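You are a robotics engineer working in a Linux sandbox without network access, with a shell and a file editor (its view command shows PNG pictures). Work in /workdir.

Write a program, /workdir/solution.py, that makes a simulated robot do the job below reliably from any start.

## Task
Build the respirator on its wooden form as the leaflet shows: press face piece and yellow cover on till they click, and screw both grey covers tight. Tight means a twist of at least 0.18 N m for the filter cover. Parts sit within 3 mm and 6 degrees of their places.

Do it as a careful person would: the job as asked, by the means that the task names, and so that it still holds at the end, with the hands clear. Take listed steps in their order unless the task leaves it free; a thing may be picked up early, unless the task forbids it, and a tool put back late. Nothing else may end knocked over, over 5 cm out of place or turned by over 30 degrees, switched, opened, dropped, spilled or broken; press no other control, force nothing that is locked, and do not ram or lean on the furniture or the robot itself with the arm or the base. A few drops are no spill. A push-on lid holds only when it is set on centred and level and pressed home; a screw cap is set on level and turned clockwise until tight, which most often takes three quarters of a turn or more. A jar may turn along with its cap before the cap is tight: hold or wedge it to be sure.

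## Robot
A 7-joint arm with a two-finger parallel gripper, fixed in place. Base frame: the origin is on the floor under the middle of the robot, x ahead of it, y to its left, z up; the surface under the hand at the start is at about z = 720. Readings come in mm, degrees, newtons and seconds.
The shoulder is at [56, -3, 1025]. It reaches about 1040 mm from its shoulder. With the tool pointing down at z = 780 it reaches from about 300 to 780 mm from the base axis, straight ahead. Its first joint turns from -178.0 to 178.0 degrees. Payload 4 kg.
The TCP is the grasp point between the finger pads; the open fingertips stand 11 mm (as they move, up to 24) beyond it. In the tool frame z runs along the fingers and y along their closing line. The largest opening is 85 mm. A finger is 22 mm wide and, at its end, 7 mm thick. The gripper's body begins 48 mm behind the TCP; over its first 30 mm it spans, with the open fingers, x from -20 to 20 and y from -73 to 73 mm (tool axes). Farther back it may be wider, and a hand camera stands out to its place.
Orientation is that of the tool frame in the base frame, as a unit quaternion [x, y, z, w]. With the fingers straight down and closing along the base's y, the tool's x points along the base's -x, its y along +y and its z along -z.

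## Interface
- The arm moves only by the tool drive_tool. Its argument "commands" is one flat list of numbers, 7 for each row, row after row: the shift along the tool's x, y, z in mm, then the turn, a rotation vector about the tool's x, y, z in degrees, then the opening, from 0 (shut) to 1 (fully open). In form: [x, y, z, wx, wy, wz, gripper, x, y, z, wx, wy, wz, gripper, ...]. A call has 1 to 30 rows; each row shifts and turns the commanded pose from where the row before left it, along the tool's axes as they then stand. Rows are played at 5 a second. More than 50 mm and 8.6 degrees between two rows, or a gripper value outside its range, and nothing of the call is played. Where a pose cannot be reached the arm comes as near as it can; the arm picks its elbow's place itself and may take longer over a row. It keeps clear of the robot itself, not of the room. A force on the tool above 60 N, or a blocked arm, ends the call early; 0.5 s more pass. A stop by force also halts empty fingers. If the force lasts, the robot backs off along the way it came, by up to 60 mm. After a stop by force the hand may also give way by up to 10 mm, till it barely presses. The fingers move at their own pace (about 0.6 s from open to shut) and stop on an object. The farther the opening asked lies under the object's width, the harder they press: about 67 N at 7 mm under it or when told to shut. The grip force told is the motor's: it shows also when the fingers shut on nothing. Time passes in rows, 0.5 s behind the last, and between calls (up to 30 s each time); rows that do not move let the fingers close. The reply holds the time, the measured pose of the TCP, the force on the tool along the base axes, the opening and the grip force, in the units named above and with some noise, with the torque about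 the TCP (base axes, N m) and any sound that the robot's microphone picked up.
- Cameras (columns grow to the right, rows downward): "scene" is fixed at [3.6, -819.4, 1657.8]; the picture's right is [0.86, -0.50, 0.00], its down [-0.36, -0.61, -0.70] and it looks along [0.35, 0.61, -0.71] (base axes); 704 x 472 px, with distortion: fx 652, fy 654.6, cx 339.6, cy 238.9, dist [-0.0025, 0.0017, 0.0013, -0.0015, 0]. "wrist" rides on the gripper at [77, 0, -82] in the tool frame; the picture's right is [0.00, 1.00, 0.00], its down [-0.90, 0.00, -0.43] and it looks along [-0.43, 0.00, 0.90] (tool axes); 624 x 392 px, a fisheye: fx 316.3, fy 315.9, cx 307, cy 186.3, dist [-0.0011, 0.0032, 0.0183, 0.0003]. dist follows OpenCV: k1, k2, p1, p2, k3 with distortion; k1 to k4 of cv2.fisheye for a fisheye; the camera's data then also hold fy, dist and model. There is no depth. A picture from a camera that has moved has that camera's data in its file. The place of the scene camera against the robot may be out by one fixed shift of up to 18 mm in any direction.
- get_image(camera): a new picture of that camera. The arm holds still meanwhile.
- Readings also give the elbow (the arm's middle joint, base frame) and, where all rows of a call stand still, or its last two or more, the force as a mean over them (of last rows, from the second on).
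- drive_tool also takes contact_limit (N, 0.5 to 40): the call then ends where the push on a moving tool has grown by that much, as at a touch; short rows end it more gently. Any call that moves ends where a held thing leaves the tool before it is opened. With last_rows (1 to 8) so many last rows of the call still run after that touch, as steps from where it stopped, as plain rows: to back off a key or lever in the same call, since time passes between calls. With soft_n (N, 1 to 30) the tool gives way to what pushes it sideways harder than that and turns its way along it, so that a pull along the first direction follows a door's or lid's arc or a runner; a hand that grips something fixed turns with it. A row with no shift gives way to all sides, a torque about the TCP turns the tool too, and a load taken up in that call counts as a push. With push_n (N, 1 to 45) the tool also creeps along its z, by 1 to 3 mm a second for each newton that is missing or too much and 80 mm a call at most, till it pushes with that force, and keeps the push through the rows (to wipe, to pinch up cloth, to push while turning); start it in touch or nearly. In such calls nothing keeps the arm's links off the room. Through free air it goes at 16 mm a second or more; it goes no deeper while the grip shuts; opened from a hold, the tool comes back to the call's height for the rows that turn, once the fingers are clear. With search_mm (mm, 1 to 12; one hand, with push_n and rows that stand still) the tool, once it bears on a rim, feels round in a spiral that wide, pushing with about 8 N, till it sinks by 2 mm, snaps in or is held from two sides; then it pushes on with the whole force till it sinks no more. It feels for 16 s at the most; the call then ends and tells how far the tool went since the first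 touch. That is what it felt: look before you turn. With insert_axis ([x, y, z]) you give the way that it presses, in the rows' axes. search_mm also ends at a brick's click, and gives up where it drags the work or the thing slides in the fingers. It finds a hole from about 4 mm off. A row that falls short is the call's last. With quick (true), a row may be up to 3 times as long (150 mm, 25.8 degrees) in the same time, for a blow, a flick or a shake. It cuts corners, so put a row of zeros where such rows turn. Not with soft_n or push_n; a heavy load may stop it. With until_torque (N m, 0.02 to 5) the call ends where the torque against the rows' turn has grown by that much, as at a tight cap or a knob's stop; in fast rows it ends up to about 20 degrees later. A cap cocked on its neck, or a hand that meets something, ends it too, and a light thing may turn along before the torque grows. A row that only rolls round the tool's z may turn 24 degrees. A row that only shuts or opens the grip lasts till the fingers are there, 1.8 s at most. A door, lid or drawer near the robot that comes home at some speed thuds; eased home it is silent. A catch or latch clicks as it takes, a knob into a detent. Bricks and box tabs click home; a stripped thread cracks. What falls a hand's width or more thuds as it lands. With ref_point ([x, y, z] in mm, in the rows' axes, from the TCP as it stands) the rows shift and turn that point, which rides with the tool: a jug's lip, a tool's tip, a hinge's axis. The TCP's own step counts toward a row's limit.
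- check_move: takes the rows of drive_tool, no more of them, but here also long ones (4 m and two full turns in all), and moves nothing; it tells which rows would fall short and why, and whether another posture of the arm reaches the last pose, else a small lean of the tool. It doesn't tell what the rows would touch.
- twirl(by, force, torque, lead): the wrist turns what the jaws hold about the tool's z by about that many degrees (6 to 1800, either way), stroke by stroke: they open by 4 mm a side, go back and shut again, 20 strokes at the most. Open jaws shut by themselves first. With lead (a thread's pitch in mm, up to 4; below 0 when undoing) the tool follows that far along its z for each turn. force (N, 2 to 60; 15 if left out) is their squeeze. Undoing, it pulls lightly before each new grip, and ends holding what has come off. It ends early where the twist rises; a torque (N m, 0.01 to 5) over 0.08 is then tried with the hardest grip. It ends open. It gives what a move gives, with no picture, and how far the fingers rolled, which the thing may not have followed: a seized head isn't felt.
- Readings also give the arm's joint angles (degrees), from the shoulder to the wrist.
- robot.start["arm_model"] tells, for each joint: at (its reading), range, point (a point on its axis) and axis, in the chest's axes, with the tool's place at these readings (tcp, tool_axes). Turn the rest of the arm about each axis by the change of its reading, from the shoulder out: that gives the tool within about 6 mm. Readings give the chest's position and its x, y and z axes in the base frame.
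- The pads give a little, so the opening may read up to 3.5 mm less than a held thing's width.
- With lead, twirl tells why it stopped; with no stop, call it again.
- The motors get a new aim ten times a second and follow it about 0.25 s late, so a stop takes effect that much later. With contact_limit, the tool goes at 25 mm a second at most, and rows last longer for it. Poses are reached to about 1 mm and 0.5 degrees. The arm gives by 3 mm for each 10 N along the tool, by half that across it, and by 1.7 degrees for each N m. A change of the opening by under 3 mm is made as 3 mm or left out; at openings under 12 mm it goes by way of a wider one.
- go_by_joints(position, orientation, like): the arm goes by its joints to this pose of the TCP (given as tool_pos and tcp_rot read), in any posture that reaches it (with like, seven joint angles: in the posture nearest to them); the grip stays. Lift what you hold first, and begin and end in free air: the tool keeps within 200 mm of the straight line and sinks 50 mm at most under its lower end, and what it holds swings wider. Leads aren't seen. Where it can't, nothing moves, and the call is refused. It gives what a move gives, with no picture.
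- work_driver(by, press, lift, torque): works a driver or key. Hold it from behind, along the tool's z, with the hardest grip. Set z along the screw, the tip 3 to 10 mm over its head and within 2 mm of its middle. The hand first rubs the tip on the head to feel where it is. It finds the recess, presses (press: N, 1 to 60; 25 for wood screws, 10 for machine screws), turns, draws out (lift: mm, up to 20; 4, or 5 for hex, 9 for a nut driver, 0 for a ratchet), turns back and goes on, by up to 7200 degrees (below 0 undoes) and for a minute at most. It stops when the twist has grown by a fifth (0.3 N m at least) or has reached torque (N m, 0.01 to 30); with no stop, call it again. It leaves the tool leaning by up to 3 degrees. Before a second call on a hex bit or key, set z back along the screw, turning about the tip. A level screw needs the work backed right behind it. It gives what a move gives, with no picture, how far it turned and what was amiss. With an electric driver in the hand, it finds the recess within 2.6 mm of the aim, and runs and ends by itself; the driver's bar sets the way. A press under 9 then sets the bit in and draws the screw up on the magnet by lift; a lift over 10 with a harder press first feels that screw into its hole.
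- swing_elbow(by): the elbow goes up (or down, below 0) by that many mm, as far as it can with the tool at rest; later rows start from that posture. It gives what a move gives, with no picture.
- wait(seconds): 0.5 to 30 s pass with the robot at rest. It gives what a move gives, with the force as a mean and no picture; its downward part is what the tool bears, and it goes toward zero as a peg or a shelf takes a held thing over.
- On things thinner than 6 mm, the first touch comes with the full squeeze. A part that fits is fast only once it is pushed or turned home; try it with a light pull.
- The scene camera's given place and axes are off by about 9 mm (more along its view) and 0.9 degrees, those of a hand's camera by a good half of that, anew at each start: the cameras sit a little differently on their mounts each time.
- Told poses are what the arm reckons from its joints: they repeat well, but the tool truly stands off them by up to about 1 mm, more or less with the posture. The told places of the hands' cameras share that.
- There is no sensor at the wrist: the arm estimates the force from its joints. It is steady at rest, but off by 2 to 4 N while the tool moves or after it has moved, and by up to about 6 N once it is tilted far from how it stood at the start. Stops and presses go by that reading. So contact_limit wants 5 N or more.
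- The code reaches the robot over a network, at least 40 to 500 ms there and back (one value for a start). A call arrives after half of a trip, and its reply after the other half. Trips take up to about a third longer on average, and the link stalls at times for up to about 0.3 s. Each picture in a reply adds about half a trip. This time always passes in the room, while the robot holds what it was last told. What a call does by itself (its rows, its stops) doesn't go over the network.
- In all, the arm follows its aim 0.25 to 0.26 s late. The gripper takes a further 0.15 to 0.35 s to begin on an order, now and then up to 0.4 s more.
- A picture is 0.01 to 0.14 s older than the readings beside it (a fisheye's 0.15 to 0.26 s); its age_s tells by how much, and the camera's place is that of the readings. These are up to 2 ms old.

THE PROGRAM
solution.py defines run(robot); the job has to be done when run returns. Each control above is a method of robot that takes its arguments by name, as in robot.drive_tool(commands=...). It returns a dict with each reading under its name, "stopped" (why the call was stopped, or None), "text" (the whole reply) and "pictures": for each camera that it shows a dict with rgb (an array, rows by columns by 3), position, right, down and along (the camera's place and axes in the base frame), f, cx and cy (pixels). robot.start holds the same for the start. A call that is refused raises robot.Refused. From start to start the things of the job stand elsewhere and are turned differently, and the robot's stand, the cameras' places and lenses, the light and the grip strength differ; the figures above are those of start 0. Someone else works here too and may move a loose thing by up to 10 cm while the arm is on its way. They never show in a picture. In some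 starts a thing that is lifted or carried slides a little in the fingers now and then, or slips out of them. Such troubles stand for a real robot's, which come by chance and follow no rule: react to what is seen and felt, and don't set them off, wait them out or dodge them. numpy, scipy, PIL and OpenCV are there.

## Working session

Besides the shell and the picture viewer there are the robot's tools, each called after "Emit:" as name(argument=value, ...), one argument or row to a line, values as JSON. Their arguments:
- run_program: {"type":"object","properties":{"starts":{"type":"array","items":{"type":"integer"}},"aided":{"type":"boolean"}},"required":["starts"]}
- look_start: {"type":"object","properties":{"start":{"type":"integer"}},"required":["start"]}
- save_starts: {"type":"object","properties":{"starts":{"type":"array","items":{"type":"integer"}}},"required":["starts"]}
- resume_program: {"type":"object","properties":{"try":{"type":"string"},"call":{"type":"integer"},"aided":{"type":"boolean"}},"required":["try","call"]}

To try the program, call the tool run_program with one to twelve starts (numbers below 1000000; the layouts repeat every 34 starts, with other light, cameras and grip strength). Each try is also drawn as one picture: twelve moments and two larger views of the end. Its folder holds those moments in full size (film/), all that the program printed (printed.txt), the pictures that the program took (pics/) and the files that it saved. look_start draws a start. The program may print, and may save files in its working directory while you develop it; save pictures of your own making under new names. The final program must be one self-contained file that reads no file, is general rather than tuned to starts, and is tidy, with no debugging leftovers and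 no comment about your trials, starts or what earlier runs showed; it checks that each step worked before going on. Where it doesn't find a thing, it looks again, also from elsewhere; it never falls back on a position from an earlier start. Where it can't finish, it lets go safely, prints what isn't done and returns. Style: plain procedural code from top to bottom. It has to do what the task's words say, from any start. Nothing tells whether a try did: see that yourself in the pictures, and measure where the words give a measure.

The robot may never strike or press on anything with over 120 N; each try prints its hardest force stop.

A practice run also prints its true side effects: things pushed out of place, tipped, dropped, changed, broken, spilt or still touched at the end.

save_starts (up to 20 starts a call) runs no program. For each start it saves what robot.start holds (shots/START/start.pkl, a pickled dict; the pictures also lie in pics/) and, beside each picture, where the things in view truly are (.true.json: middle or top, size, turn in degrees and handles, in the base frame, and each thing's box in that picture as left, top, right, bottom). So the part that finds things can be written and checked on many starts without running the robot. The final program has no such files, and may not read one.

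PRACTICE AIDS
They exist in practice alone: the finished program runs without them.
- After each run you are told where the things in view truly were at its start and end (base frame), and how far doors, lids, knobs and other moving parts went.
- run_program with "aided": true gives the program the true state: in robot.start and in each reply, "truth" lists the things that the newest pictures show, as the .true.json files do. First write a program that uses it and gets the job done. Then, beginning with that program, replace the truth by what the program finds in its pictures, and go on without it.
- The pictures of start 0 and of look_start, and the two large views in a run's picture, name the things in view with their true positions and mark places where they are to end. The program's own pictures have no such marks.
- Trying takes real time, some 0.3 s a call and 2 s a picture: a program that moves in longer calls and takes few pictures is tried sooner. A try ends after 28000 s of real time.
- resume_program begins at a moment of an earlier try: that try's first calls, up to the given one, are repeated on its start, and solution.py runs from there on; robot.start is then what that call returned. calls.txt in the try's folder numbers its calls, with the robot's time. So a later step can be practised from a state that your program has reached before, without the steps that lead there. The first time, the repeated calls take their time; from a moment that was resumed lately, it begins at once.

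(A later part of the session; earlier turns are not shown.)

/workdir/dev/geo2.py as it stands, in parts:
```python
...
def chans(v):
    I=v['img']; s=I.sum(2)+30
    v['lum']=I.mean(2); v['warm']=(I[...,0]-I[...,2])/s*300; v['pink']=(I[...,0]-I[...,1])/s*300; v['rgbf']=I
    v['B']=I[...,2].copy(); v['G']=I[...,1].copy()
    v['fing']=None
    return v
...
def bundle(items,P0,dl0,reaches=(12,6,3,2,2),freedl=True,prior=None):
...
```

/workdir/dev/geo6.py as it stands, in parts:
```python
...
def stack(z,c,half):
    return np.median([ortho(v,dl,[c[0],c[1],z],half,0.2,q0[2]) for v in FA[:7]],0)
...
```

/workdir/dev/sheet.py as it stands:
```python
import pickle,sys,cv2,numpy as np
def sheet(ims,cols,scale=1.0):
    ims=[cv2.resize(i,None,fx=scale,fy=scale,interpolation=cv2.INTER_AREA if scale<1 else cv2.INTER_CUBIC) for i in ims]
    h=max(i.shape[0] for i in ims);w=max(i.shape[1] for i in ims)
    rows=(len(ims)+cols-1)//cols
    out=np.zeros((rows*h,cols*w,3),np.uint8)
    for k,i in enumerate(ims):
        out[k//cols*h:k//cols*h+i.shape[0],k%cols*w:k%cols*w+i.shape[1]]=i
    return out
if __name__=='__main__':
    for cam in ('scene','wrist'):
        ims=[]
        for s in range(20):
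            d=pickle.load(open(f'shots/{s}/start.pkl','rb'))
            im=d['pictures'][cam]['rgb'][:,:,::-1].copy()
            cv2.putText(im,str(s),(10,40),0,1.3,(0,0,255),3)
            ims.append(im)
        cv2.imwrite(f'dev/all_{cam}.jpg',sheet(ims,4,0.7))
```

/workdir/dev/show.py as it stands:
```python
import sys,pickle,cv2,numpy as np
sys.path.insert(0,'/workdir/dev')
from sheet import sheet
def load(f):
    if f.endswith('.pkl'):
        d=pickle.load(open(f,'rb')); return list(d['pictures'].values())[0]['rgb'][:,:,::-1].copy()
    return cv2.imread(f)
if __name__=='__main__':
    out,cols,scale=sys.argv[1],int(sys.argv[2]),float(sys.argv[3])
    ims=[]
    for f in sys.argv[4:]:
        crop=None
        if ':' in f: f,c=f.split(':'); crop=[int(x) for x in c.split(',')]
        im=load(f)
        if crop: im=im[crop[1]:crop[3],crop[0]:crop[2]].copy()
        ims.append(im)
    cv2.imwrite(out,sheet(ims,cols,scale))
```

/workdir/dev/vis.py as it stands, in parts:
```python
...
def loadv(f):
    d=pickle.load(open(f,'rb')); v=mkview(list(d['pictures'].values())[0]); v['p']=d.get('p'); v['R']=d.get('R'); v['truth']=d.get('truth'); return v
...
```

View /workdir/dev/a.jpg

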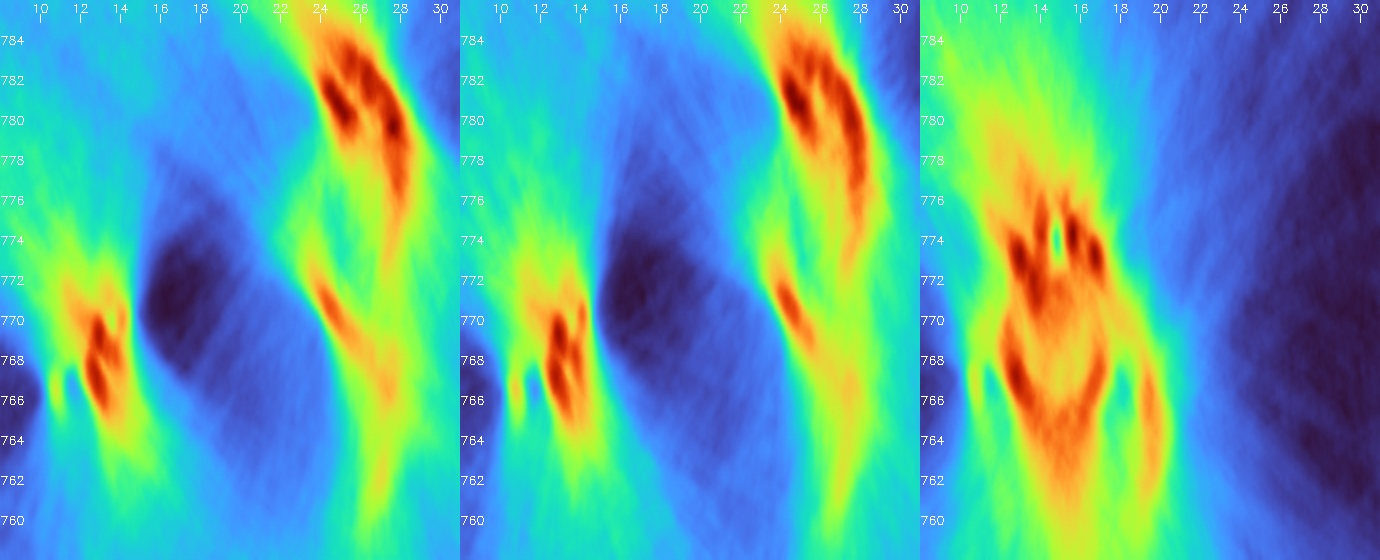

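View /workdir/dev/b.jpg

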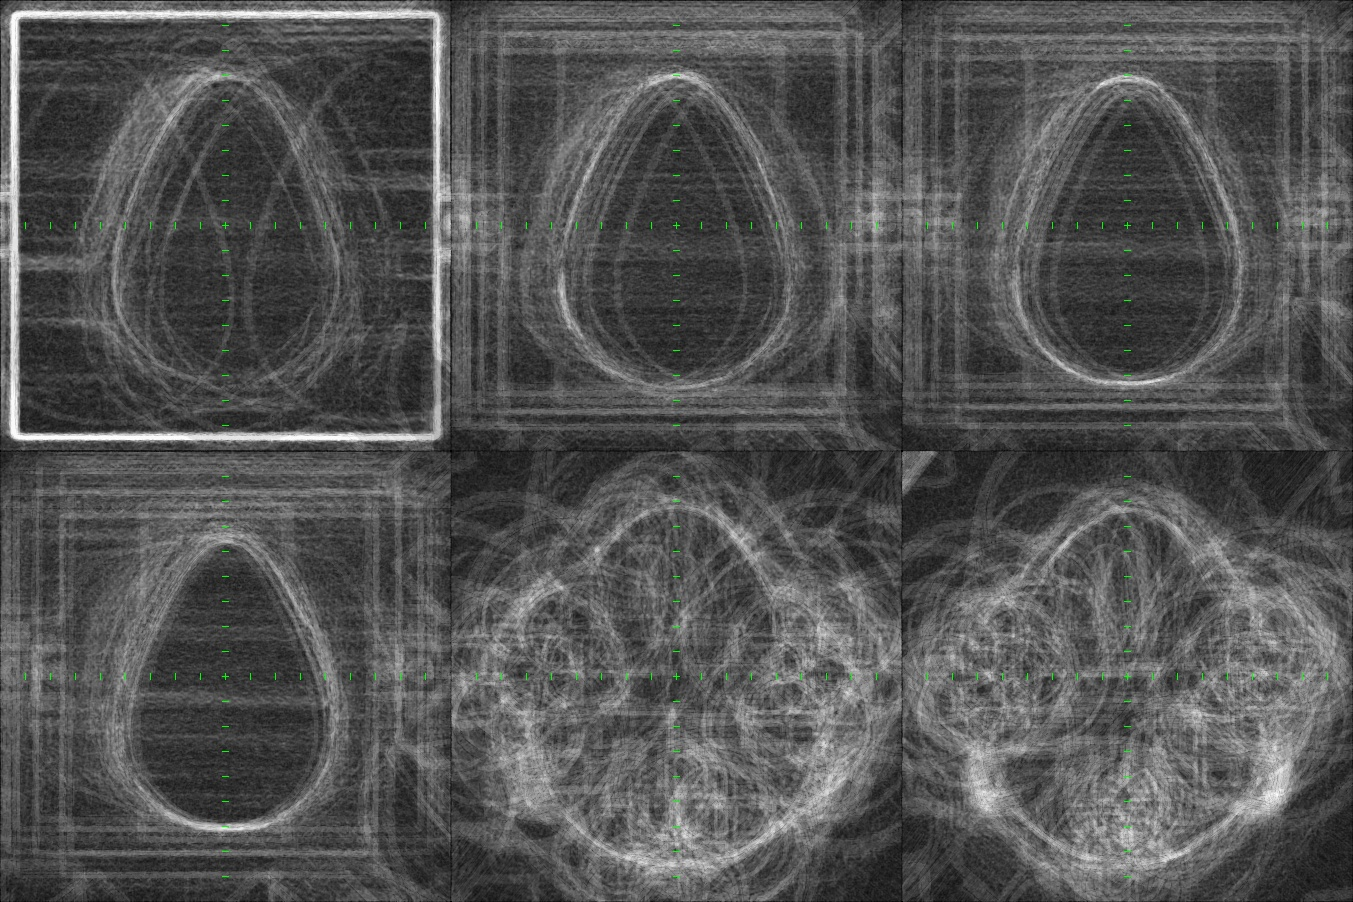

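```bash
cd /workdir; cat > dev/base2.py <<'E'
import numpy as np, cv2, pickle
from scipy.spatial.transform import Rotation as Rot
np.set_printoptions(precision=1,suppress=True,linewidth=200)
S={}
def note(r):
    S['r']=r; S['p']=np.array(r['tool_pos'],float); S['R']=Rot.from_quat(r['tcp_rot']).as_matrix()
    return r
def down(yaw,pitch=0):
    return Rot.from_euler('z',yaw,degrees=True).as_matrix()@Rot.from_euler('y',-pitch,degrees=True).as_matrix()@np.diag([-1.,1,-1])
def tip(w): return np.interp(w,[0,13,25,38.4,50,59.3,72,85],[24,24.3,23.9,22.8,21,19,15.5,11])
def raw(rows,**k):
    return note(S['robot'].drive_tool(commands=[float(x) for r in rows for x in r],**k))
def go(p=None,R=None,w=None,step=45,turn=8,hold=0,**k):
    p0,R0=S['cp'],S['cR']
    R=R0 if R is None else R; p=p0 if p is None else np.array(p,float)
    if w is not None: S['g']=w/85
    rv=Rot.from_matrix(R0.T@R).as_rotvec()
    n=int(max(1,np.ceil(np.linalg.norm(p-p0)/step),np.ceil(np.degrees(np.linalg.norm(rv))/turn)))
    rows=[];Rc=R0
    for i in range(n):
        rows.append(list(Rc.T@(p-p0)/n)+list(np.degrees(rv)/n)+[S['g']]); Rc=Rc@Rot.from_rotvec(rv/n).as_matrix()
    rows+=[[0]*6+[S['g']]]*hold
    for i in range(0,len(rows),30):
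        r=raw(rows[i:i+30],**k)
        if r['stopped']: break
    S['cp'],S['cR']=p,R
    if 'push_n' in k or 'soft_n' in k: S['cp']=S['p'].copy()
    elif r['stopped'] and np.linalg.norm(p-p0)>0:
        u=(p-p0)/np.linalg.norm(p-p0); S['cp']=p0+u*(u@(S['p']-p0))
    return r
def st(tag):
    r=S['r']; extra=[l for l in r['text'].split('\n') if l.split(':')[0] not in('time_s','tool_pos','tcp_rot','ft_force','ft_torque','grip_width','finger_force','joint angles','elbow','chest position','chest axes',"joints allow a turn about the tool's z of")]
    print(tag,r['time_s'],r['tool_pos'],'F',r['ft_force'],'T',r['ft_torque'],'w',r['grip_width'],r['finger_force'],[e[:170] for e in extra] or '')
def snap(name,cam='wrist'):
    r=dict(S['robot'].get_image(camera=cam)); r['p']=S['p'];r['R']=S['R']
    pickle.dump(r,open(f'{name}.pkl','wb')); return r
def truth(name,near):
    r=S['robot'].get_image(camera='scene')
    t=[t for t in r['truth'] if t['name'].startswith(name)]
    t=min(t,key=lambda t:np.linalg.norm(np.array(t['centre'][:2])-near[:2])); print('   truth',t['name'],t['centre'],t['yaw'],t['tilt'],t['foot_top_z']); return t
def init(robot,yaw=None,w=85):
    S['robot']=robot; note(robot.start); S['g']=w/85; S['cp']=S['p'].copy(); S['cR']=S['R'].copy() if yaw is None else down(yaw)
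def jump(p,R):
    p=np.array(p,float); az=np.degrees(np.arctan2(p[1],p[0]-60)); yaw=np.degrees(np.arctan2(-R[1,0],-R[0,0]))
    note(S['robot'].go_by_joints(position=[float(x) for x in p],orientation=[float(x) for x in Rot.from_matrix(R).as_quat()],like=[float(x) for x in [az,30,0,85,0,65,(yaw-az+360)%360-180]]))
    S['cp'],S['cR']=p,R
E
cat dev/base2.py - > solution.py <<'E'
def run(robot):
    init(robot)
    jump([450,0,950],down(180))
    f=np.array([373.0,96.4])
    go([*f,860],down(129+180),w=58); st('over'); print(S['r']['joint angles'])
    snap('f0'); truth('respirator f',f)
    go([*f,794.5],step=8,contact_limit=8); st('down')
    go(w=0); st('grip'); snap('f1')
    go([*f,870],step=15); st('lift'); snap('f2'); truth('respirator f',f)
    b=np.array([510.05,-148.7])
    go([*b,870],down(180)); st('carry'); snap('f3'); snap('f3s','scene'); truth('respirator f',b)
    go([*b,838],step=8,contact_limit=8); st('down')
    for z in np.arange(836,795,-2):
        go([*b,z]); st(z)
        if S['r']['ft_force'][2]>40 or S['r']['stopped']: break
    print(S['r'].keys()); truth('respirator f',b)
    go(w=58); st('open'); go([*b,880],step=15); st('up'); snap('f4'); truth('respirator f',b)
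E
```

```text
(no output)
```

Emit:
run_program(
  starts=[9],
  aided=true,
)

```text
start 9: the program ran to its end; ended at 49 s after 41 calls; force stops 0; side effects: none; picture: runs/008_start9/film.png
truly, at the start (base frame, mm): valve disc middle [573.0, 66.0, 729.0], turned 47.0 degrees; valve disc middle [652.0, 179.0, 729.0], turned 46.0 degrees; valve disc middle [613.0, -320.0, 729.0], turned -106.0 degrees; pleated filter middle [309.0, -75.0, 731.0], turned 111.0 degrees; pleated filter middle [325.0, -446.0, 731.0], turned -9.0 degrees; respirator face piece middle [376.0, 93.0, 751.0], turned 39.0 degrees; filter cover middle [417.0, -376.0, 732.0], turned -39.0 degrees; filter cover middle [351.0, -227.0, 732.0], turned -106.0 degrees; outlet cover middle [601.0, -441.0, 731.0], turned -135.0 degrees; respirator leaflet middle [797.0, -222.0, 853.0], turned -88.0 degrees
truly, at the end (base frame, mm): valve disc middle [573.0, 66.0, 729.0], turned 47.0 degrees; valve disc middle [652.0, 179.0, 729.0], turned 46.0 degrees; valve disc middle [613.0, -320.0, 729.0], turned -106.0 degrees; pleated filter middle [309.0, -75.0, 731.0], turned 111.0 degrees; pleated filter middle [325.0, -446.0, 731.0], turned -9.0 degrees; respirator face piece middle [509.0, -150.0, 764.0], turned -90.0 degrees; filter cover middle [417.0, -376.0, 732.0], turned -39.0 degrees; filter cover middle [351.0, -227.0, 732.0], turned -106.0 degrees; outlet cover middle [601.0, -441.0, 731.0], turned -135.0 degrees; respirator leaflet middle [797.0, -222.0, 853.0], turned -88.0 degrees; glove pack middle [460.0, -530.0, 739.0], turned -1.0 degrees
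 [-0.04, -0.36, 0.11] w 43.7 36.0 
836 27.8 [510.6, -148.6, 836.2] F [-1.7, -0.3, -1.4] T [-0.04, -0.15, 0.08] w 43.7 36.1 
834 28.6 [510.4, -148.4, 833.9] F [-1.7, -1.1, -1.8] T [0.13, -0.22, 0.01] w 43.7 35.9 
832 29.4 [510.1, -148.5, 831.9] F [-0.4, -0.9, -2.2] T [0.03, -0.03, 0.02] w 43.7 35.8 
830 30.3 [510.3, -148.5, 829.5] F [-0.7, -1.2, -2.7] T [0.07, -0.05, -0.02] w 43.7 36.0 
828 31.1 [510.3, -148.3, 827.6] F [-0.5, 0.5, -2.0] T [-0.12, -0.12, -0.04] w 43.7 35.8 
826 31.9 [510.7, -148.5, 825.4] F [0.6, 0.8, -1.3] T [-0.14, 0.13, -0.11] w 43.7 35.8 
824 32.8 [510.7, -148.6, 824.3] F [0.0, 0.1, -1.7] T [-0.14, 0.01, 0.04] w 43.7 35.9 
822 33.6 [510.6, -148.8, 822.6] F [1.4, -1.0, -2.0] T [-0.08, 0.02, -0.01] w 43.7 35.7 
820 34.4 [510.8, -148.8, 820.2] F [-0.1, -0.4, -2.2] T [-0.08, -0.12, 0.01] w 43.7 35.8 
818 35.3 [510.5, -148.6, 818.1] F [0.0, -0.9, -1.7] T [-0.18, -0.24, 0.05] w 43.7 35.7 
816 36.1 [510.8, -148.6, 815.4] F [-1.3, -2.1, -2.1] T [0.03, -0.29, 0.07] w 43.7 35.3 
814 36.9 [510.6, -148.7, 814.4] F [-0.1, -3.0, -1.5] T [0.03, -0.31, 0.07] w 43.7 35.7 
812 37.8 [510.9, -148.6, 811.8] F [-1.6, -1.7, -1.3] T [-0.1, -0.37, 0.08] w 43.7 36.0 
810 38.6 [511.0, -148.9, 809.6] F [-1.0, -2.9, -1.0] T [0.21, -0.37, 0.08] w 43.7 36.2 
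808 39.4 [510.8, -148.7, 808.9] F [0.0, -2.9, 1.1] T [0.08, -0.4, 0.03] w 43.7 35.8 
806 40.3 [510.9, -148.7, 808.6] F [-0.3, -2.9, 3.8] T [0.09, -0.31, 0.03] w 43.7 36.0 
804 41.1 [511.2, -148.8, 808.4] F [-0.6, -1.8, 7.6] T [0.04, -0.02, -0.03] w 43.7 35.6 
802 41.9 [511.5, -148.9, 808.2] F [-1.7, -1.4, 11.9] T [0.04, 0.02, -0.02] w 43.7 36.1 
800 42.8 [511.7, -148.9, 808.1] F [-2.6, -1.1, 15.6] T [0.05, 0.04, -0.02] w 43.7 35.7 
798 43.6 [511.7, -149.2, 807.3] F [-3.0, -0.7, 17.4] T [-0.02, 0.07, 0.07] w 43.7 35.8 ['heard: snap']
796 44.4 [511.7, -149.2, 807.3] F [-3.3, -1.6, 20.4] T [0.07, 0.14, 0.05] w 43.7 35.8 
dict_keys(['stopped', 'text', 'time_s', 'tool_pos', 'tcp_rot', 'ft_force', 'ft_torque', 'grip_width', 'finger_force', 'joint angles', 'elbow', "joints allow a turn about the tool's z of", 'chest position', 'chest axes', 'truth', 'pictures'])
   truth respirator face piece [509.0, -150.0, 764.0] -90.0 0 [733.0, 795.0]
open 46.7 [511.6, -149.2, 807.2] F [-1.8, -0.4, 0.1] T [-0.11, -0.19, 0.0] w 58.1 0.0 ['mean force: [-1.54, -0.55, 0.15]']
up 48.6 [509.7, -148.4, 879.5] F [-3.0, -1.9, -0.8] T [0.36, -0.41, -0.07] w 58.1 0.1 
   truth respirator face piece [509.0, -150.0, 764.0] -90.0 0 [733.0, 795.0]
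```

```bash
cd /workdir/runs/008_start9; head -12 printed.txt; python3 ../../dev/show.py ../../dev/a.jpg 3 1.0 f{0,1,2,3,4}.pkl f3s.pkl:0,0,624,392
```

```text
over 12.2 [372.4, 97.1, 860.2] F [-1.3, -1.8, -0.5] T [0.32, -0.14, 0.0] w 58.1 0.1 
[-17.8, 27.0, -46.5, 122.8, 29.9, 42.0, 80.4]
   truth respirator face piece [376.0, 93.0, 751.0] 39.0 0 [720.0, 782.0]
down 15.9 [372.2, 97.0, 794.3] F [-3.0, -1.2, -0.6] T [0.12, -0.36, 0.09] w 58.1 0.0 
grip 17.6 [373.1, 96.4, 794.5] F [-3.6, -0.7, 0.0] T [0.13, -0.33, 0.04] w 43.2 35.9 ['mean force: [-3.34, -1.28, -0.1]']
lift 19.8 [372.9, 96.6, 870.1] F [-2.1, -0.2, -2.7] T [-0.02, -0.26, -0.08] w 42.7 35.3 
   truth respirator face piece [375.0, 94.0, 827.0] 39.0 0 [795.0, 858.0]
carry 24.4 [509.8, -148.3, 870.3] F [-1.6, 0.0, -1.9] T [-0.06, -0.2, -0.05] w 43.2 35.2 
   truth respirator face piece [507.0, -149.0, 826.0] -90.0 0 [795.0, 858.0]
down 26.9 [510.6, -148.6, 837.9] F [-2.3, -0.3, -2.0] T [-0.04, -0.36, 0.11] w 43.7 36.0 
836 27.8 [510.6, -148.6, 836.2] F [-1.7, -0.3, -1.4] T [-0.04, -0.15, 0.08] w 43.7 36.1 
834 28.6 [510.4, -148.4, 833.9] F [-1.7, -1.1, -1.8] T [0.13, -0.22, 0.01] w 43.7 35.9 
```

View /workdir/dev/a.jpg

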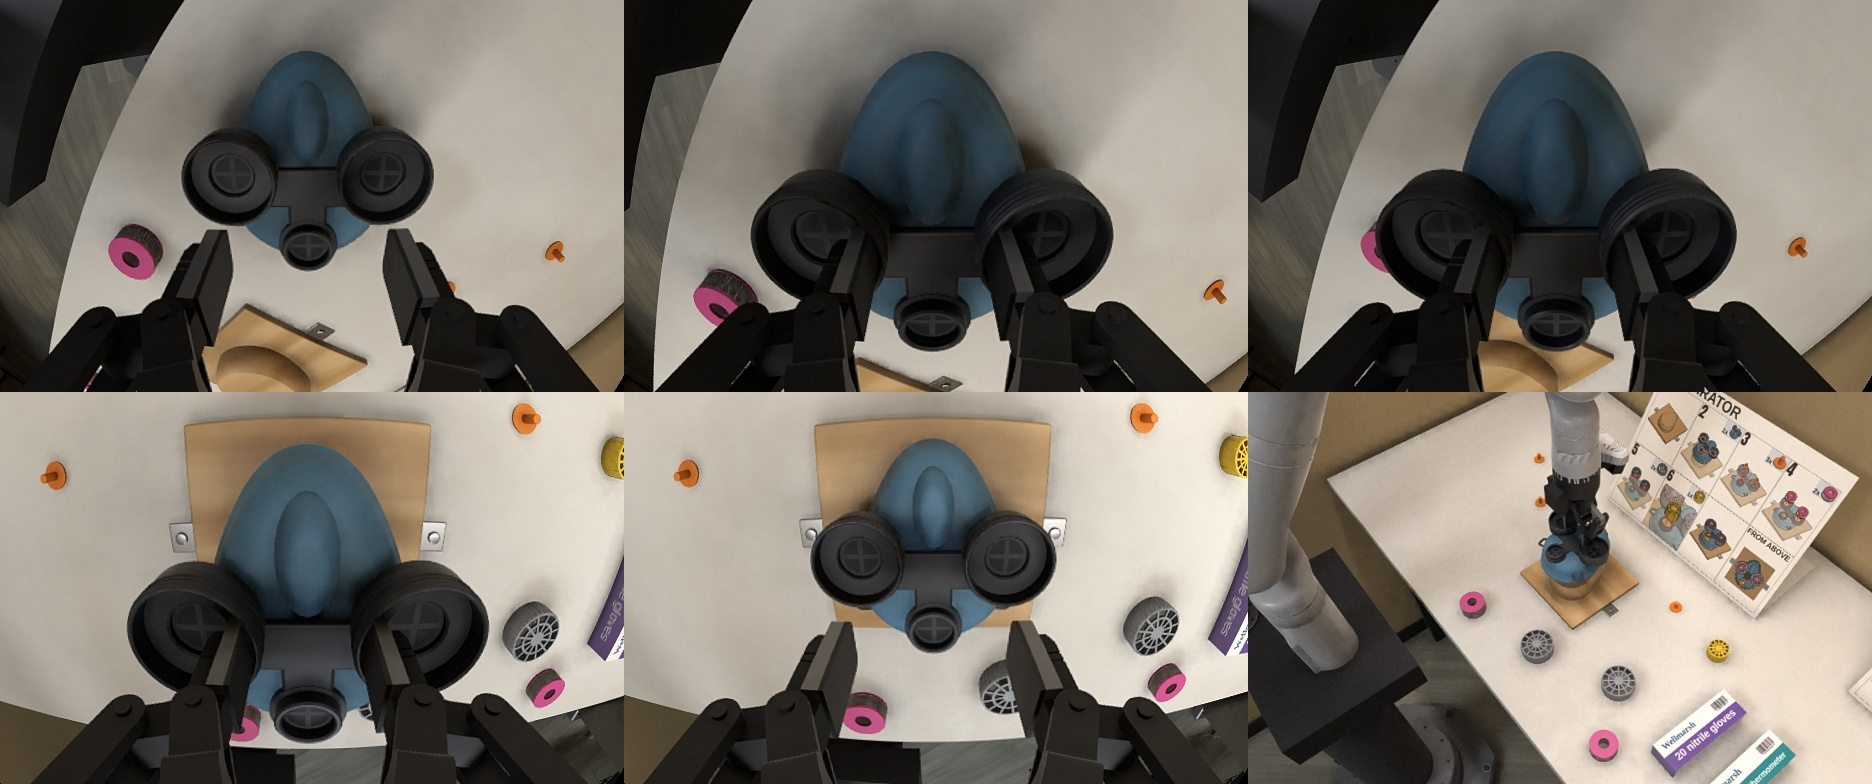

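```bash
cd /workdir; cat > dev/geo8.py <<'E'
from geo2 import *
np.set_printoptions(precision=2,suppress=True,linewidth=200)
dl=np.load('dev/dl9.npy')
def loc(q,a,b):
    t=np.radians(q[2]); return q[:2]+a*np.array([np.cos(t),np.sin(t)])+b*np.array([-np.sin(t),np.cos(t)])
def far(c,r,z,cam,sg=1,n=60):
    a=np.arctan2(*(cam[:2]-c)[::-1]); 
    a=np.round(a,1)+(np.pi if sg>0 else 0)+np.linspace(-1.3,1.3,n//2); N=np.stack([np.cos(a),np.sin(a),0*a],1)
    return np.array([c[0],c[1],z])+r*N,np.stack([-N[:,1],N[:,0],0*a],1)
def cat(l): return np.concatenate([x[0] for x in l]),np.concatenate([x[1] for x in l])
v=chans(loadv('runs/008_start9/f4.pkl'));v['gam']=255*(v['img']/255)**0.5
rim=lambda q,cam:cat([far(loc(q,s*44,0),27,q[3],cam) for s in(-1,1)])
P,_,r=bundle([(v,rim,'gam',0)],[512,-148.7,-90,794.5],dl,freedl=False,reaches=(6,4,2,2));print(P)
E
python3 dev/geo8.py
cat dev/base2.py - > solution.py <<'E'
def pick(c,h,wo,wg,wclose,name,yaw=180):
    go([S['cp'][0],S['cp'][1],860]); go([*c,860],down(yaw),w=wo)
    z=720+h+tip(wg)
    go([*c,z+30]); go([*c,z],step=6); st(name+' down')
    go(w=wclose); st('grip'); snap(name+'_g')
    go([*c,860],step=25); snap(name+'_l')
    return z-720
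def run(robot):
    init(robot,180,58)
    f=np.array([512.2,-148.7]); seats=[f+[0,44],f+[0,-44],f+[-52,0]]
    for k,c in enumerate(([572.8,67.2],[613,-318.6],[652,180.2])):
        h=pick(c,9.5,30,8,0,f'v{k}')
        s=seats[k]
        go([*s,860]); snap(f'v{k}_o'); go([*s,779.5+h+12]); go([*s,779.5+h+9],step=1); st('over')
        go([*s,779.5+h-4],step=1,contact_limit=5); st(f'in want {779.5+h}')
        snap(f'v{k}_i')
        go(w=18); st('open'); go([*s,860],step=15); snap(f'v{k}_u'); truth('valve',s)
E
```

```text
[ 511.82 -148.72  -89.94  794.12]
```

Emit:
resume_program(
  try="runs/008_start9",
  call=39,
  aided=true,
)

```text
start 9: the program ran to its end; ended at 109 s after 54 calls; force stops 0; side effects: none; picture: runs/009_start9/film.png
truly, at the start (base frame, mm): valve disc middle [573.0, 66.0, 729.0], turned 47.0 degrees; valve disc middle [652.0, 179.0, 729.0], turned 46.0 degrees; valve disc middle [613.0, -320.0, 729.0], turned -106.0 degrees; pleated filter middle [309.0, -75.0, 731.0], turned 111.0 degrees; pleated filter middle [325.0, -446.0, 731.0], turned -9.0 degrees; respirator face piece middle [376.0, 93.0, 751.0], turned 39.0 degrees; filter cover middle [417.0, -376.0, 732.0], turned -39.0 degrees; filter cover middle [351.0, -227.0, 732.0], turned -106.0 degrees; outlet cover middle [601.0, -441.0, 731.0], turned -135.0 degrees; respirator leaflet middle [797.0, -222.0, 853.0], turned -88.0 degrees
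truly, at the end (base frame, mm): valve disc middle [512.0, -106.0, 788.0], turned 46.0 degrees; valve disc middle [461.0, -150.0, 788.0], turned 46.0 degrees; valve disc middle [512.0, -194.0, 788.0], turned -105.0 degrees; pleated filter middle [309.0, -75.0, 731.0], turned 111.0 degrees; pleated filter middle [325.0, -446.0, 731.0], turned -9.0 degrees; respirator face piece middle [509.0, -150.0, 764.0], turned -90.0 degrees; filter cover middle [417.0, -376.0, 732.0], turned -39.0 degrees; filter cover middle [351.0, -227.0, 732.0], turned -106.0 degrees; outlet cover middle [601.0, -441.0, 731.0], turned -135.0 degrees; respirator leaflet middle [797.0, -222.0, 853.0], turned -88.0 degrees; glove pack middle [460.0, -530.0, 739.0], turned -1.0 degrees
v0 down 53.8 [572.8, 66.7, 753.1] F [-2.5, -0.4, 0.3] T [-0.03, -0.3, -0.03] w 30.0 0.0 
grip 55.1 [572.9, 66.7, 753.3] F [-2.6, -0.4, 0.3] T [-0.05, -0.3, -0.02] w 6.7 35.1 ['mean force: [-2.58, -0.39, 0.26]']
over 61.0 [512.8, -105.1, 822.2] F [-1.9, -0.7, 0.1] T [-0.04, -0.24, 0.04] w 6.7 35.1 
in want 813.1846153846154 64.1 [512.5, -104.8, 814.5] F [-1.7, 0.1, 0.3] T [-0.06, -0.2, -0.04] w 6.7 34.8 ["stopped in row 12: the force on the tool changed by as much as was asked; the commanded pose now lies on the row's line, as far along as the tool got"]
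open 65.5 [512.5, -104.8, 814.5] F [-1.4, 0.2, 0.3] T [-0.07, -0.19, -0.04] w 18.0 0.1 ['mean force: [-1.46, 0.16, 0.25]']
   truth valve disc [512.0, -106.0, 788.0] 46.0 0 [779.0, 797.0]
v1 down 72.8 [613.8, -319.3, 753.7] F [-1.4, -1.2, 0.6] T [0.13, -0.2, -0.02] w 30.0 0.0 
grip 74.0 [613.8, -319.4, 753.6] F [-1.4, -1.2, 0.6] T [0.14, -0.18, -0.03] w 6.5 34.9 ['mean force: [-1.37, -1.22, 0.58]']
over 80.0 [512.9, -193.1, 822.2] F [-0.9, -0.1, -2.1] T [-0.05, 0.02, 0.02] w 6.5 34.9 
in want 813.1846153846154 83.1 [512.9, -193.0, 812.5] F [-1.8, -0.3, 0.0] T [0.03, -0.15, 0.04] w 6.5 35.1 ["stopped in row 13: the force on the tool changed by as much as was asked; the commanded pose now lies on the row's line, as far along as the tool got"]
open 84.5 [512.9, -193.0, 812.4] F [-1.8, -0.3, -0.3] T [0.03, -0.15, 0.05] w 18.0 0.1 ['mean force: [-1.81, -0.36, -0.35]']
   truth valve disc [512.0, -194.0, 788.0] -105.0 0 [779.0, 797.0]
v2 down 93.8 [652.3, 179.1, 753.9] F [-2.5, -0.1, -1.0] T [-0.02, -0.26, 0.03] w 30.0 0.1 
grip 95.5 [652.3, 179.1, 753.8] F [-2.4, -0.1, -1.0] T [-0.02, -0.26, 0.03] w 6.7 35.0 ['mean force: [-2.44, -0.09, -0.97]']
over 102.2 [460.9, -149.2, 822.6] F [-0.9, -2.0, 0.1] T [0.22, -0.07, 0.05] w 6.5 35.0 
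in want 813.1846153846154 105.5 [460.8, -149.3, 813.0] F [-0.4, -0.3, -0.4] T [0.02, 0.06, -0.02] w 6.5 34.3 ["stopped in row 13: the force on the tool changed by as much as was asked; the commanded pose now lies on the row's line, as far along as the tool got"]
open 106.9 [460.9, -149.2, 813.0] F [-0.2, -0.2, -0.6] T [0.02, 0.06, -0.02] w 18.0 0.0 ['mean force: [-0.24, -0.22, -0.51]']
   truth valve disc [461.0, -150.0, 788.0] 46.0 0 [779.0, 797.0]
```

```bash
cd /workdir; tail -2 runs/009_start9/calls.txt
cat dev/base2.py - > solution.py <<'E'
def pick(c,h,wo,wg,wclose,name,yaw=180):
    go([S['cp'][0],S['cp'][1],880]); go([*c,860],down(yaw),w=wo); snap(name+'_a')
    z=720+h+tip(wg)
    go([*c,z+30]); go([*c,z],step=6); st(name+' down')
    go(w=wclose); st('grip'); snap(name+'_g')
    go([*c,880],step=25); snap(name+'_l')
    return z-720
def run(robot):
    init(robot,180,58)
    f=np.array([511.8,-148.7]); seats=[f+[0,44],f+[0,-44],f+[-52,0]]
    for k,c in enumerate(([309.3,-74],[325.5,-445])):
        h=pick(c,13.5,66,48,44,f'p{k}')
        s=seats[k]
        go([*s,880],down(180)); snap(f'p{k}_o'); go([*s,794.5+h+12]); go([*s,794.5+h+3],step=2); st('over')
        go([*s,783+h-4],step=1.5,contact_limit=6); st(f'in want {783+h}')
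        snap(f'p{k}_i')
        go(w=58); st('open'); go([*s,880],step=15); snap(f'p{k}_u'); truth('pleated',s)
    for k,c in enumerate(([351.1,-225.5],)):
        h=pick(c,6,76,59,0,f'c{k}')
        s=seats[k]
        go([*s,880],down(180)); snap(f'c{k}_o'); go([*s,805+h+12]); go([*s,805+h+3],step=2); st('over')
        go([*s,780+h],step=1.5,contact_limit=6); st(f'in, rim at {794.5+h}')
        snap(f'c{k}_i'); truth('filter cover',s)
        for i in range(3):
            note(robot.twirl(by=360,force=25,torque=0.3,lead=3)); st('twirl'); truth('filter cover',s)
            if S['r']['stopped']: break
        print(S['r']['text'])
        S['cp']=S['p'].copy();S['cR']=S['R'].copy();S['g']=S['r']['grip_width']/85
        go([*s,880],step=15); snap(f'c{k}_u'); truth('filter cover',s)
E
```

```text
92 108.6 s get_image
93 108.8 s get_image
```

Emit:
resume_program(
  try="runs/009_start9",
  call=93,
  aided=true,
)

```text
start 9: the program ran to its end; ended at 246 s after 63 calls; force stops 0; side effects: none; picture: runs/010_start9/film.png
truly, at the start (base frame, mm): valve disc middle [573.0, 66.0, 729.0], turned 47.0 degrees; valve disc middle [652.0, 179.0, 729.0], turned 46.0 degrees; valve disc middle [613.0, -320.0, 729.0], turned -106.0 degrees; pleated filter middle [309.0, -75.0, 731.0], turned 111.0 degrees; pleated filter middle [325.0, -446.0, 731.0], turned -9.0 degrees; respirator face piece middle [376.0, 93.0, 751.0], turned 39.0 degrees; filter cover middle [417.0, -376.0, 732.0], turned -39.0 degrees; filter cover middle [351.0, -227.0, 732.0], turned -106.0 degrees; outlet cover middle [601.0, -441.0, 731.0], turned -135.0 degrees; respirator leaflet middle [797.0, -222.0, 853.0], turned -88.0 degrees
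truly, at the end (base frame, mm): valve disc middle [461.0, -150.0, 788.0], turned 46.0 degrees; valve disc middle [512.0, -194.0, 788.0], turned -105.0 degrees; pleated filter middle [512.0, -106.0, 794.0], turned 111.0 degrees; pleated filter middle [511.0, -194.0, 794.0], turned -9.0 degrees; respirator face piece middle [509.0, -150.0, 764.0], turned -90.0 degrees; filter cover middle [417.0, -376.0, 732.0], turned -39.0 degrees; filter cover middle [512.0, -106.0, 796.0], turned -112.0 degrees; outlet cover middle [601.0, -441.0, 731.0], turned -135.0 degrees; respirator leaflet middle [797.0, -222.0, 853.0], turned -88.0 degrees
truly, parts that move: brown carton left bottom flap turns from 90 (shut) to 0 (open) degrees: 0 at the start, 0 to 0 on the way, 0 at the end; brown carton left wall turns from 90 (shut) to 0 (open) degrees: 2 at the start, 2 to 2 on the way, 2 at the end; brown carton front bottom flap turns from 90 (shut) to 0 (open) degrees: 0 at the start, 0 to 0 on the way, 0 at the end; brown carton left top flap turns from 90 (shut) to 0 (open) degrees: 0 at the start, 0 to 0 on the way, 0 at the end; brown carton front top flap turns from 90 (shut) to 0 (open) degrees: 0 at the start, 0 to 0 on the way, 0 at the end
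 
grip 139.7 [325.9, -445.1, 754.8] F [-0.6, 0.1, -1.2] T [-0.05, -0.05, 0.08] w 47.3 17.1 ['mean force: [-0.66, 0.05, -1.34]']
over 148.9 [511.7, -192.9, 832.4] F [-0.4, -1.2, 0.5] T [0.1, -0.03, 0.05] w 47.3 17.3 
in want 817.8103448275862 152.1 [511.8, -193.2, 818.0] F [-0.7, -0.3, 5.8] T [0.15, -0.01, 0.07] w 47.3 17.4 
open 154.0 [511.8, -193.2, 817.9] F [0.7, -0.9, -0.2] T [0.13, -0.05, 0.06] w 58.3 0.1 ['mean force: [0.74, -0.89, -0.08]']
   truth pleated filter [511.0, -194.0, 794.0] -9.0 0 [783.0, 805.0]
c0 down 161.3 [350.7, -225.5, 745.0] F [-4.3, -0.3, -1.2] T [0.06, -0.5, -0.05] w 76.3 0.0 
grip 163.0 [350.7, -225.5, 745.4] F [-4.3, -0.4, -1.2] T [0.06, -0.5, -0.05] w 59.3 35.8 ['mean force: [-4.3, -0.37, -1.15]']
over 171.8 [511.4, -105.1, 833.1] F [-0.3, -0.3, -0.3] T [0.03, -0.01, 0.07] w 59.3 35.6 
in, rim at 819.5645161290322 175.6 [512.0, -105.2, 816.0] F [0.2, 0.8, -0.9] T [-0.17, -0.02, 0.06] w 59.3 35.6 ["stopped in row 16: the force on the tool changed by as much as was asked; the commanded pose now lies on the row's line, as far along as the tool got"]
   truth filter cover [512.0, -106.0, 802.0] -106.0 0 [790.0, 814.0]
twirl 198.7 [511.6, -105.1, 813.0] F [-0.7, -2.0, -0.7] T [0.32, -0.09, -0.01] w 73.2 0.1 ['mean force: [-0.74, -2.13, -0.74]', 'fingers rolled: 360.0', 'strokes: 3']
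   truth filter cover [512.0, -106.0, 799.0] -107.0 0 [787.0, 811.0]
twirl 231.2 [511.6, -105.1, 809.7] F [-1.8, -1.5, -0.5] T [0.16, -0.28, -0.01] w 73.2 0.1 ['mean force: [-1.82, -1.49, -0.49]', 'fingers rolled: 360.0', 'strokes: 3']
   truth filter cover [512.0, -106.0, 796.0] -107.0 0 [784.0, 808.0]
twirl 244.1 [511.5, -105.1, 810.5] F [-1.4, -1.7, -0.8] T [0.12, -0.19, -0.02] w 73.9 0.1 ['mean force: [-1.37, -1.41, -0.85]', 'fingers rolled: 2.0', 'strokes: 2', 'stopped: the twist at the wrist rose to the torque asked for']
   truth filter cover [512.0, -106.0, 796.0] -112.0 0 [784.0, 808.0]
time_s: 244.1
tool_pos: [511.5, -105.1, 810.5]
tcp_rot: [0.092, 0.996, -0.001, -0.001]
ft_force: [-1.4, -1.7, -0.8]
mean force: [-1.37, -1.41, -0.85]
ft_torque: [0.12, -0.19, -0.02]
grip_width: 73.9
finger_force: 0.1
joint angles: [17.3, 45.7, 48.9, 102.5, -42.8, 52.4, -139.6]
elbow: [353.1, 83.0, 1315.1]
chest position: [-0.0, 0.1, 1024.6]
chest axes: [[1.0, 0.0, 0.0], [0.0, 1.0, 0.0], [0.0, 0.0, 1.0]]
fingers rolled: 2.0
strokes: 2
stopped: the twist at the wrist rose to the torque asked for
   truth filter cover [512.0, -106.0, 796.0] -112.0 0 [784.0, 808.0]
```

```bash
cd /workdir; tail -1 runs/010_start9/calls.txt
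cat dev/base2.py - > solution.py <<'E'
def pick(c,h,wo,wg,wclose,name,yaw=180):
    go([S['cp'][0],S['cp'][1],880]); go([*c,860],down(yaw),w=wo); snap(name+'_a')
    z=720+h+tip(wg)
    go([*c,z+30]); go([*c,z],step=6)
    go(w=wclose); st('grip'); snap(name+'_g')
    go([*c,880],step=25); snap(name+'_l')
    return z-720
def run(robot):
    init(robot,None,74)
    jump([480,-200,900],down(180))
    f=np.array([511.8,-148.7]); seats=[f+[0,44],f+[0,-44],f+[-52,0]]
    h=pick([417.3,-374.8],6,76,59,0,'c1')
    s=seats[1]
    go([*s,880],down(180)); snap(f'c1_o'); go([*s,805+h+12]); go([*s,805+h+3],step=2)
    go([*s,780+h],step=1.5,contact_limit=6); print(S['p'][2]-h)
    note(robot.twirl(by=660,force=25,torque=0.15,lead=3)); st('twirl'); truth('filter cover',s)
    S['cp']=S['p'].copy();S['cR']=S['R'].copy();S['g']=S['r']['grip_width']/85
    yaw=np.degrees(np.arctan2(-S['R'][1,0],-S['R'][0,0])); print(yaw,S['r']['joint angles'])
    go([*s,784.5+h],down(yaw+60)); yaw+=60; go(w=0); st('g')
    for i in range(40):
        yaw-=3 if i<17 else 1.5; go(R=down(yaw)); r=S['r']
        print(round(yaw),round(np.degrees(np.arctan2(-S['R'][1,0],-S['R'][0,0])),1),r['ft_torque'][2],r['ft_force'][2],r.get('heard',''),end=' | ')
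        if abs(r['ft_torque'][2])>0.6: break
    go(w=74); st('open'); truth('filter cover',s)
    go([*s,880],step=15); snap(f'c1_u')
    h=pick([601.1,-439.6],7,56,38,0,'y')
    s=seats[2]
    go([*s,880],down(180)); snap(f'y_o'); go([*s,797+h+12]); go([*s,787+h+3],step=2); st('over')
    for z in np.arange(788,750,-2):
        go([*s,z+h]); r=S['r']; print(z,round(S['p'][2]-h,1),r['ft_force'],r.get('heard',''),[l for l in r['text'].split('\n') if 'heard' in l])
        if r['ft_force'][2]>35 or r['stopped'] or 'heard' in r['text']: break
    go(w=52); go([*s,880],step=15); snap(f'y_u'); truth('outlet',s)
E
```

```text
156 246.2 s get_image
```

Emit:
resume_program(
  try="runs/010_start9",
  call=156,
  aided=true,
)

```text
start 9: the program ran to its end; ended at 385 s after 80 calls; force stops 0; side effects: none; picture: runs/011_start9/film.png
truly, at the start (base frame, mm): valve disc middle [573.0, 66.0, 729.0], turned 47.0 degrees; valve disc middle [652.0, 179.0, 729.0], turned 46.0 degrees; valve disc middle [613.0, -320.0, 729.0], turned -106.0 degrees; pleated filter middle [309.0, -75.0, 731.0], turned 111.0 degrees; pleated filter middle [325.0, -446.0, 731.0], turned -9.0 degrees; respirator face piece middle [376.0, 93.0, 751.0], turned 39.0 degrees; filter cover middle [417.0, -376.0, 732.0], turned -39.0 degrees; filter cover middle [351.0, -227.0, 732.0], turned -106.0 degrees; outlet cover middle [601.0, -441.0, 731.0], turned -135.0 degrees; respirator leaflet middle [797.0, -222.0, 853.0], turned -88.0 degrees
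truly, at the end (base frame, mm): valve disc middle [461.0, -150.0, 788.0], turned 45.0 degrees; pleated filter middle [512.0, -106.0, 794.0], turned 111.0 degrees; pleated filter middle [511.0, -194.0, 794.0], turned -10.0 degrees; respirator face piece middle [509.0, -150.0, 764.0], turned -90.0 degrees; filter cover middle [512.0, -194.0, 796.0], turned -48.0 degrees; filter cover middle [512.0, -106.0, 796.0], turned -112.0 degrees; outlet cover middle [460.0, -150.0, 790.0], turned -135.0 degrees; respirator leaflet middle [797.0, -222.0, 853.0], turned -88.0 degrees; glove pack middle [460.0, -530.0, 739.0], turned -1.0 degrees
truly, parts that move: brown carton left bottom flap turns from 90 (shut) to 0 (open) degrees: 0 at the start, 0 to 0 on the way, 0 at the end; brown carton left wall turns from 90 (shut) to 0 (open) degrees: 2 at the start, 2 to 2 on the way, 2 at the end; brown carton front bottom flap turns from 90 (shut) to 0 (open) degrees: 0 at the start, 0 to 0 on the way, 0 at the end; brown carton left top flap turns from 90 (shut) to 0 (open) degrees: 0 at the start, 0 to 0 on the way, 0 at the end; brown carton front top flap turns from 90 (shut) to 0 (open) degrees: 0 at the start, 0 to 0 on the way, 0 at the end
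grip 262.5 [417.9, -375.0, 745.5] F [0.2, -2.2, 0.4] T [0.35, 0.1, 0.05] w 59.3 36.2 ['mean force: [0.12, -2.18, 0.37]']
791.1354838709678
twirl 321.5 [511.6, -193.0, 810.4] F [-2.2, -1.3, -2.0] T [0.08, -0.29, 0.03] w 73.2 0.1 ['mean force: [-2.15, -1.21, -1.23]', 'fingers rolled: 660.0', 'strokes: 5']
   truth filter cover [512.0, -194.0, 797.0] 21.0 0 [785.0, 808.0]
59.74621140890374 [-5.5, 42.6, 28.4, 96.0, -25.4, 48.2, -75.4]
g 325.7 [511.5, -192.8, 809.7] F [0.9, -2.0, -2.7] T [0.29, 0.2, 0.01] w 58.8 34.9 ['mean force: [0.78, -2.04, -2.56]']
117 116.7 0.06 -2.4  | 114 113.7 -0.06 -0.7  | 111 111.0 0.06 -0.9  | 108 107.7 -0.08 -2.6  | 105 104.7 0.0 -2.1  | 102 102.0 -0.08 -0.8  | 99 98.8 0.08 -0.5  | 96 95.8 -0.03 -0.7  | 93 93.0 -0.09 0.0  | 90 89.8 -0.04 0.9  | 87 87.1 0.05 1.6  | 84 84.0 -0.04 0.1  | 81 80.8 -0.04 0.2  | 78 77.9 0.13 -0.2  | 75 74.9 0.03 -1.1  | 72 71.7 0.12 -1.9  | 69 69.0 0.07 0.5  | 67 67.6 -0.02 -1.3  | 66 66.0 0.07 -2.2  | 64 64.2 0.07 -2.7  | 63 62.7 0.07 -2.2  | 61 61.5 -0.09 -3.6  | 60 59.9 0.14 -2.9  | 58 58.6 0.09 -2.8  | 57 57.2 0.22 -2.1  | 55 55.7 0.31 -2.3  | 54 54.5 0.33 -2.9  | 52 53.3 0.45 -0.9  | 51 52.0 0.64 -2.1  | open 351.0 [511.7, -193.0, 809.8] F [-0.5, -2.0, -0.8] T [0.2, -0.11, 0.06] w 74.9 0.1 ['mean force: [0.06, -1.57, -3.03]']
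   truth filter cover [512.0, -194.0, 796.0] -48.0 0 [784.0, 808.0]
grip 362.8 [601.6, -440.1, 749.9] F [0.1, 0.9, -1.6] T [-0.22, 0.04, 0.03] w 37.9 36.0 ['mean force: [0.04, 0.84, -1.55]']
over 371.4 [459.7, -149.1, 819.7] F [-1.9, -1.9, -0.1] T [0.22, -0.29, -0.06] w 37.9 36.0 
788 787.7 [-2.1, -1.8, -0.6]  []
786 786.2 [-0.5, -1.3, 0.5]  []
784 783.8 [-1.1, -1.4, -0.2]  []
782 782.3 [1.1, -2.5, 0.5]  []
780 780.6 [-0.1, -3.7, 0.5]  []
778 780.5 [-1.3, -3.2, 4.3]  []
776 780.4 [-1.2, -3.6, 8.2]  []
774 780.4 [-2.9, -2.7, 12.5]  []
772 780.1 [-2.2, -2.2, 16.1]  []
770 780.0 [-4.3, -2.6, 20.5]  []
768 778.4 [-3.8, -0.7, 20.6] snap ['heard: snap']
   truth outlet cover [460.0, -150.0, 790.0] -135.0 0 [779.0, 801.0]
```

```bash
cd /workdir/runs; C=:160,60,470,340; python3 ../dev/show.py ../dev/a.jpg 4 1.5 009_start9/v0_{l,o,i}.pkl$C 009_start9/v2_u.pkl$C 010_start9/p0_{l,o}.pkl$C 010_start9/p1_u.pkl$C 010_start9/c0_{l,o}.pkl$C 011_start9/y_{l,o,u}.pkl$C
```

```text
(no output)
```

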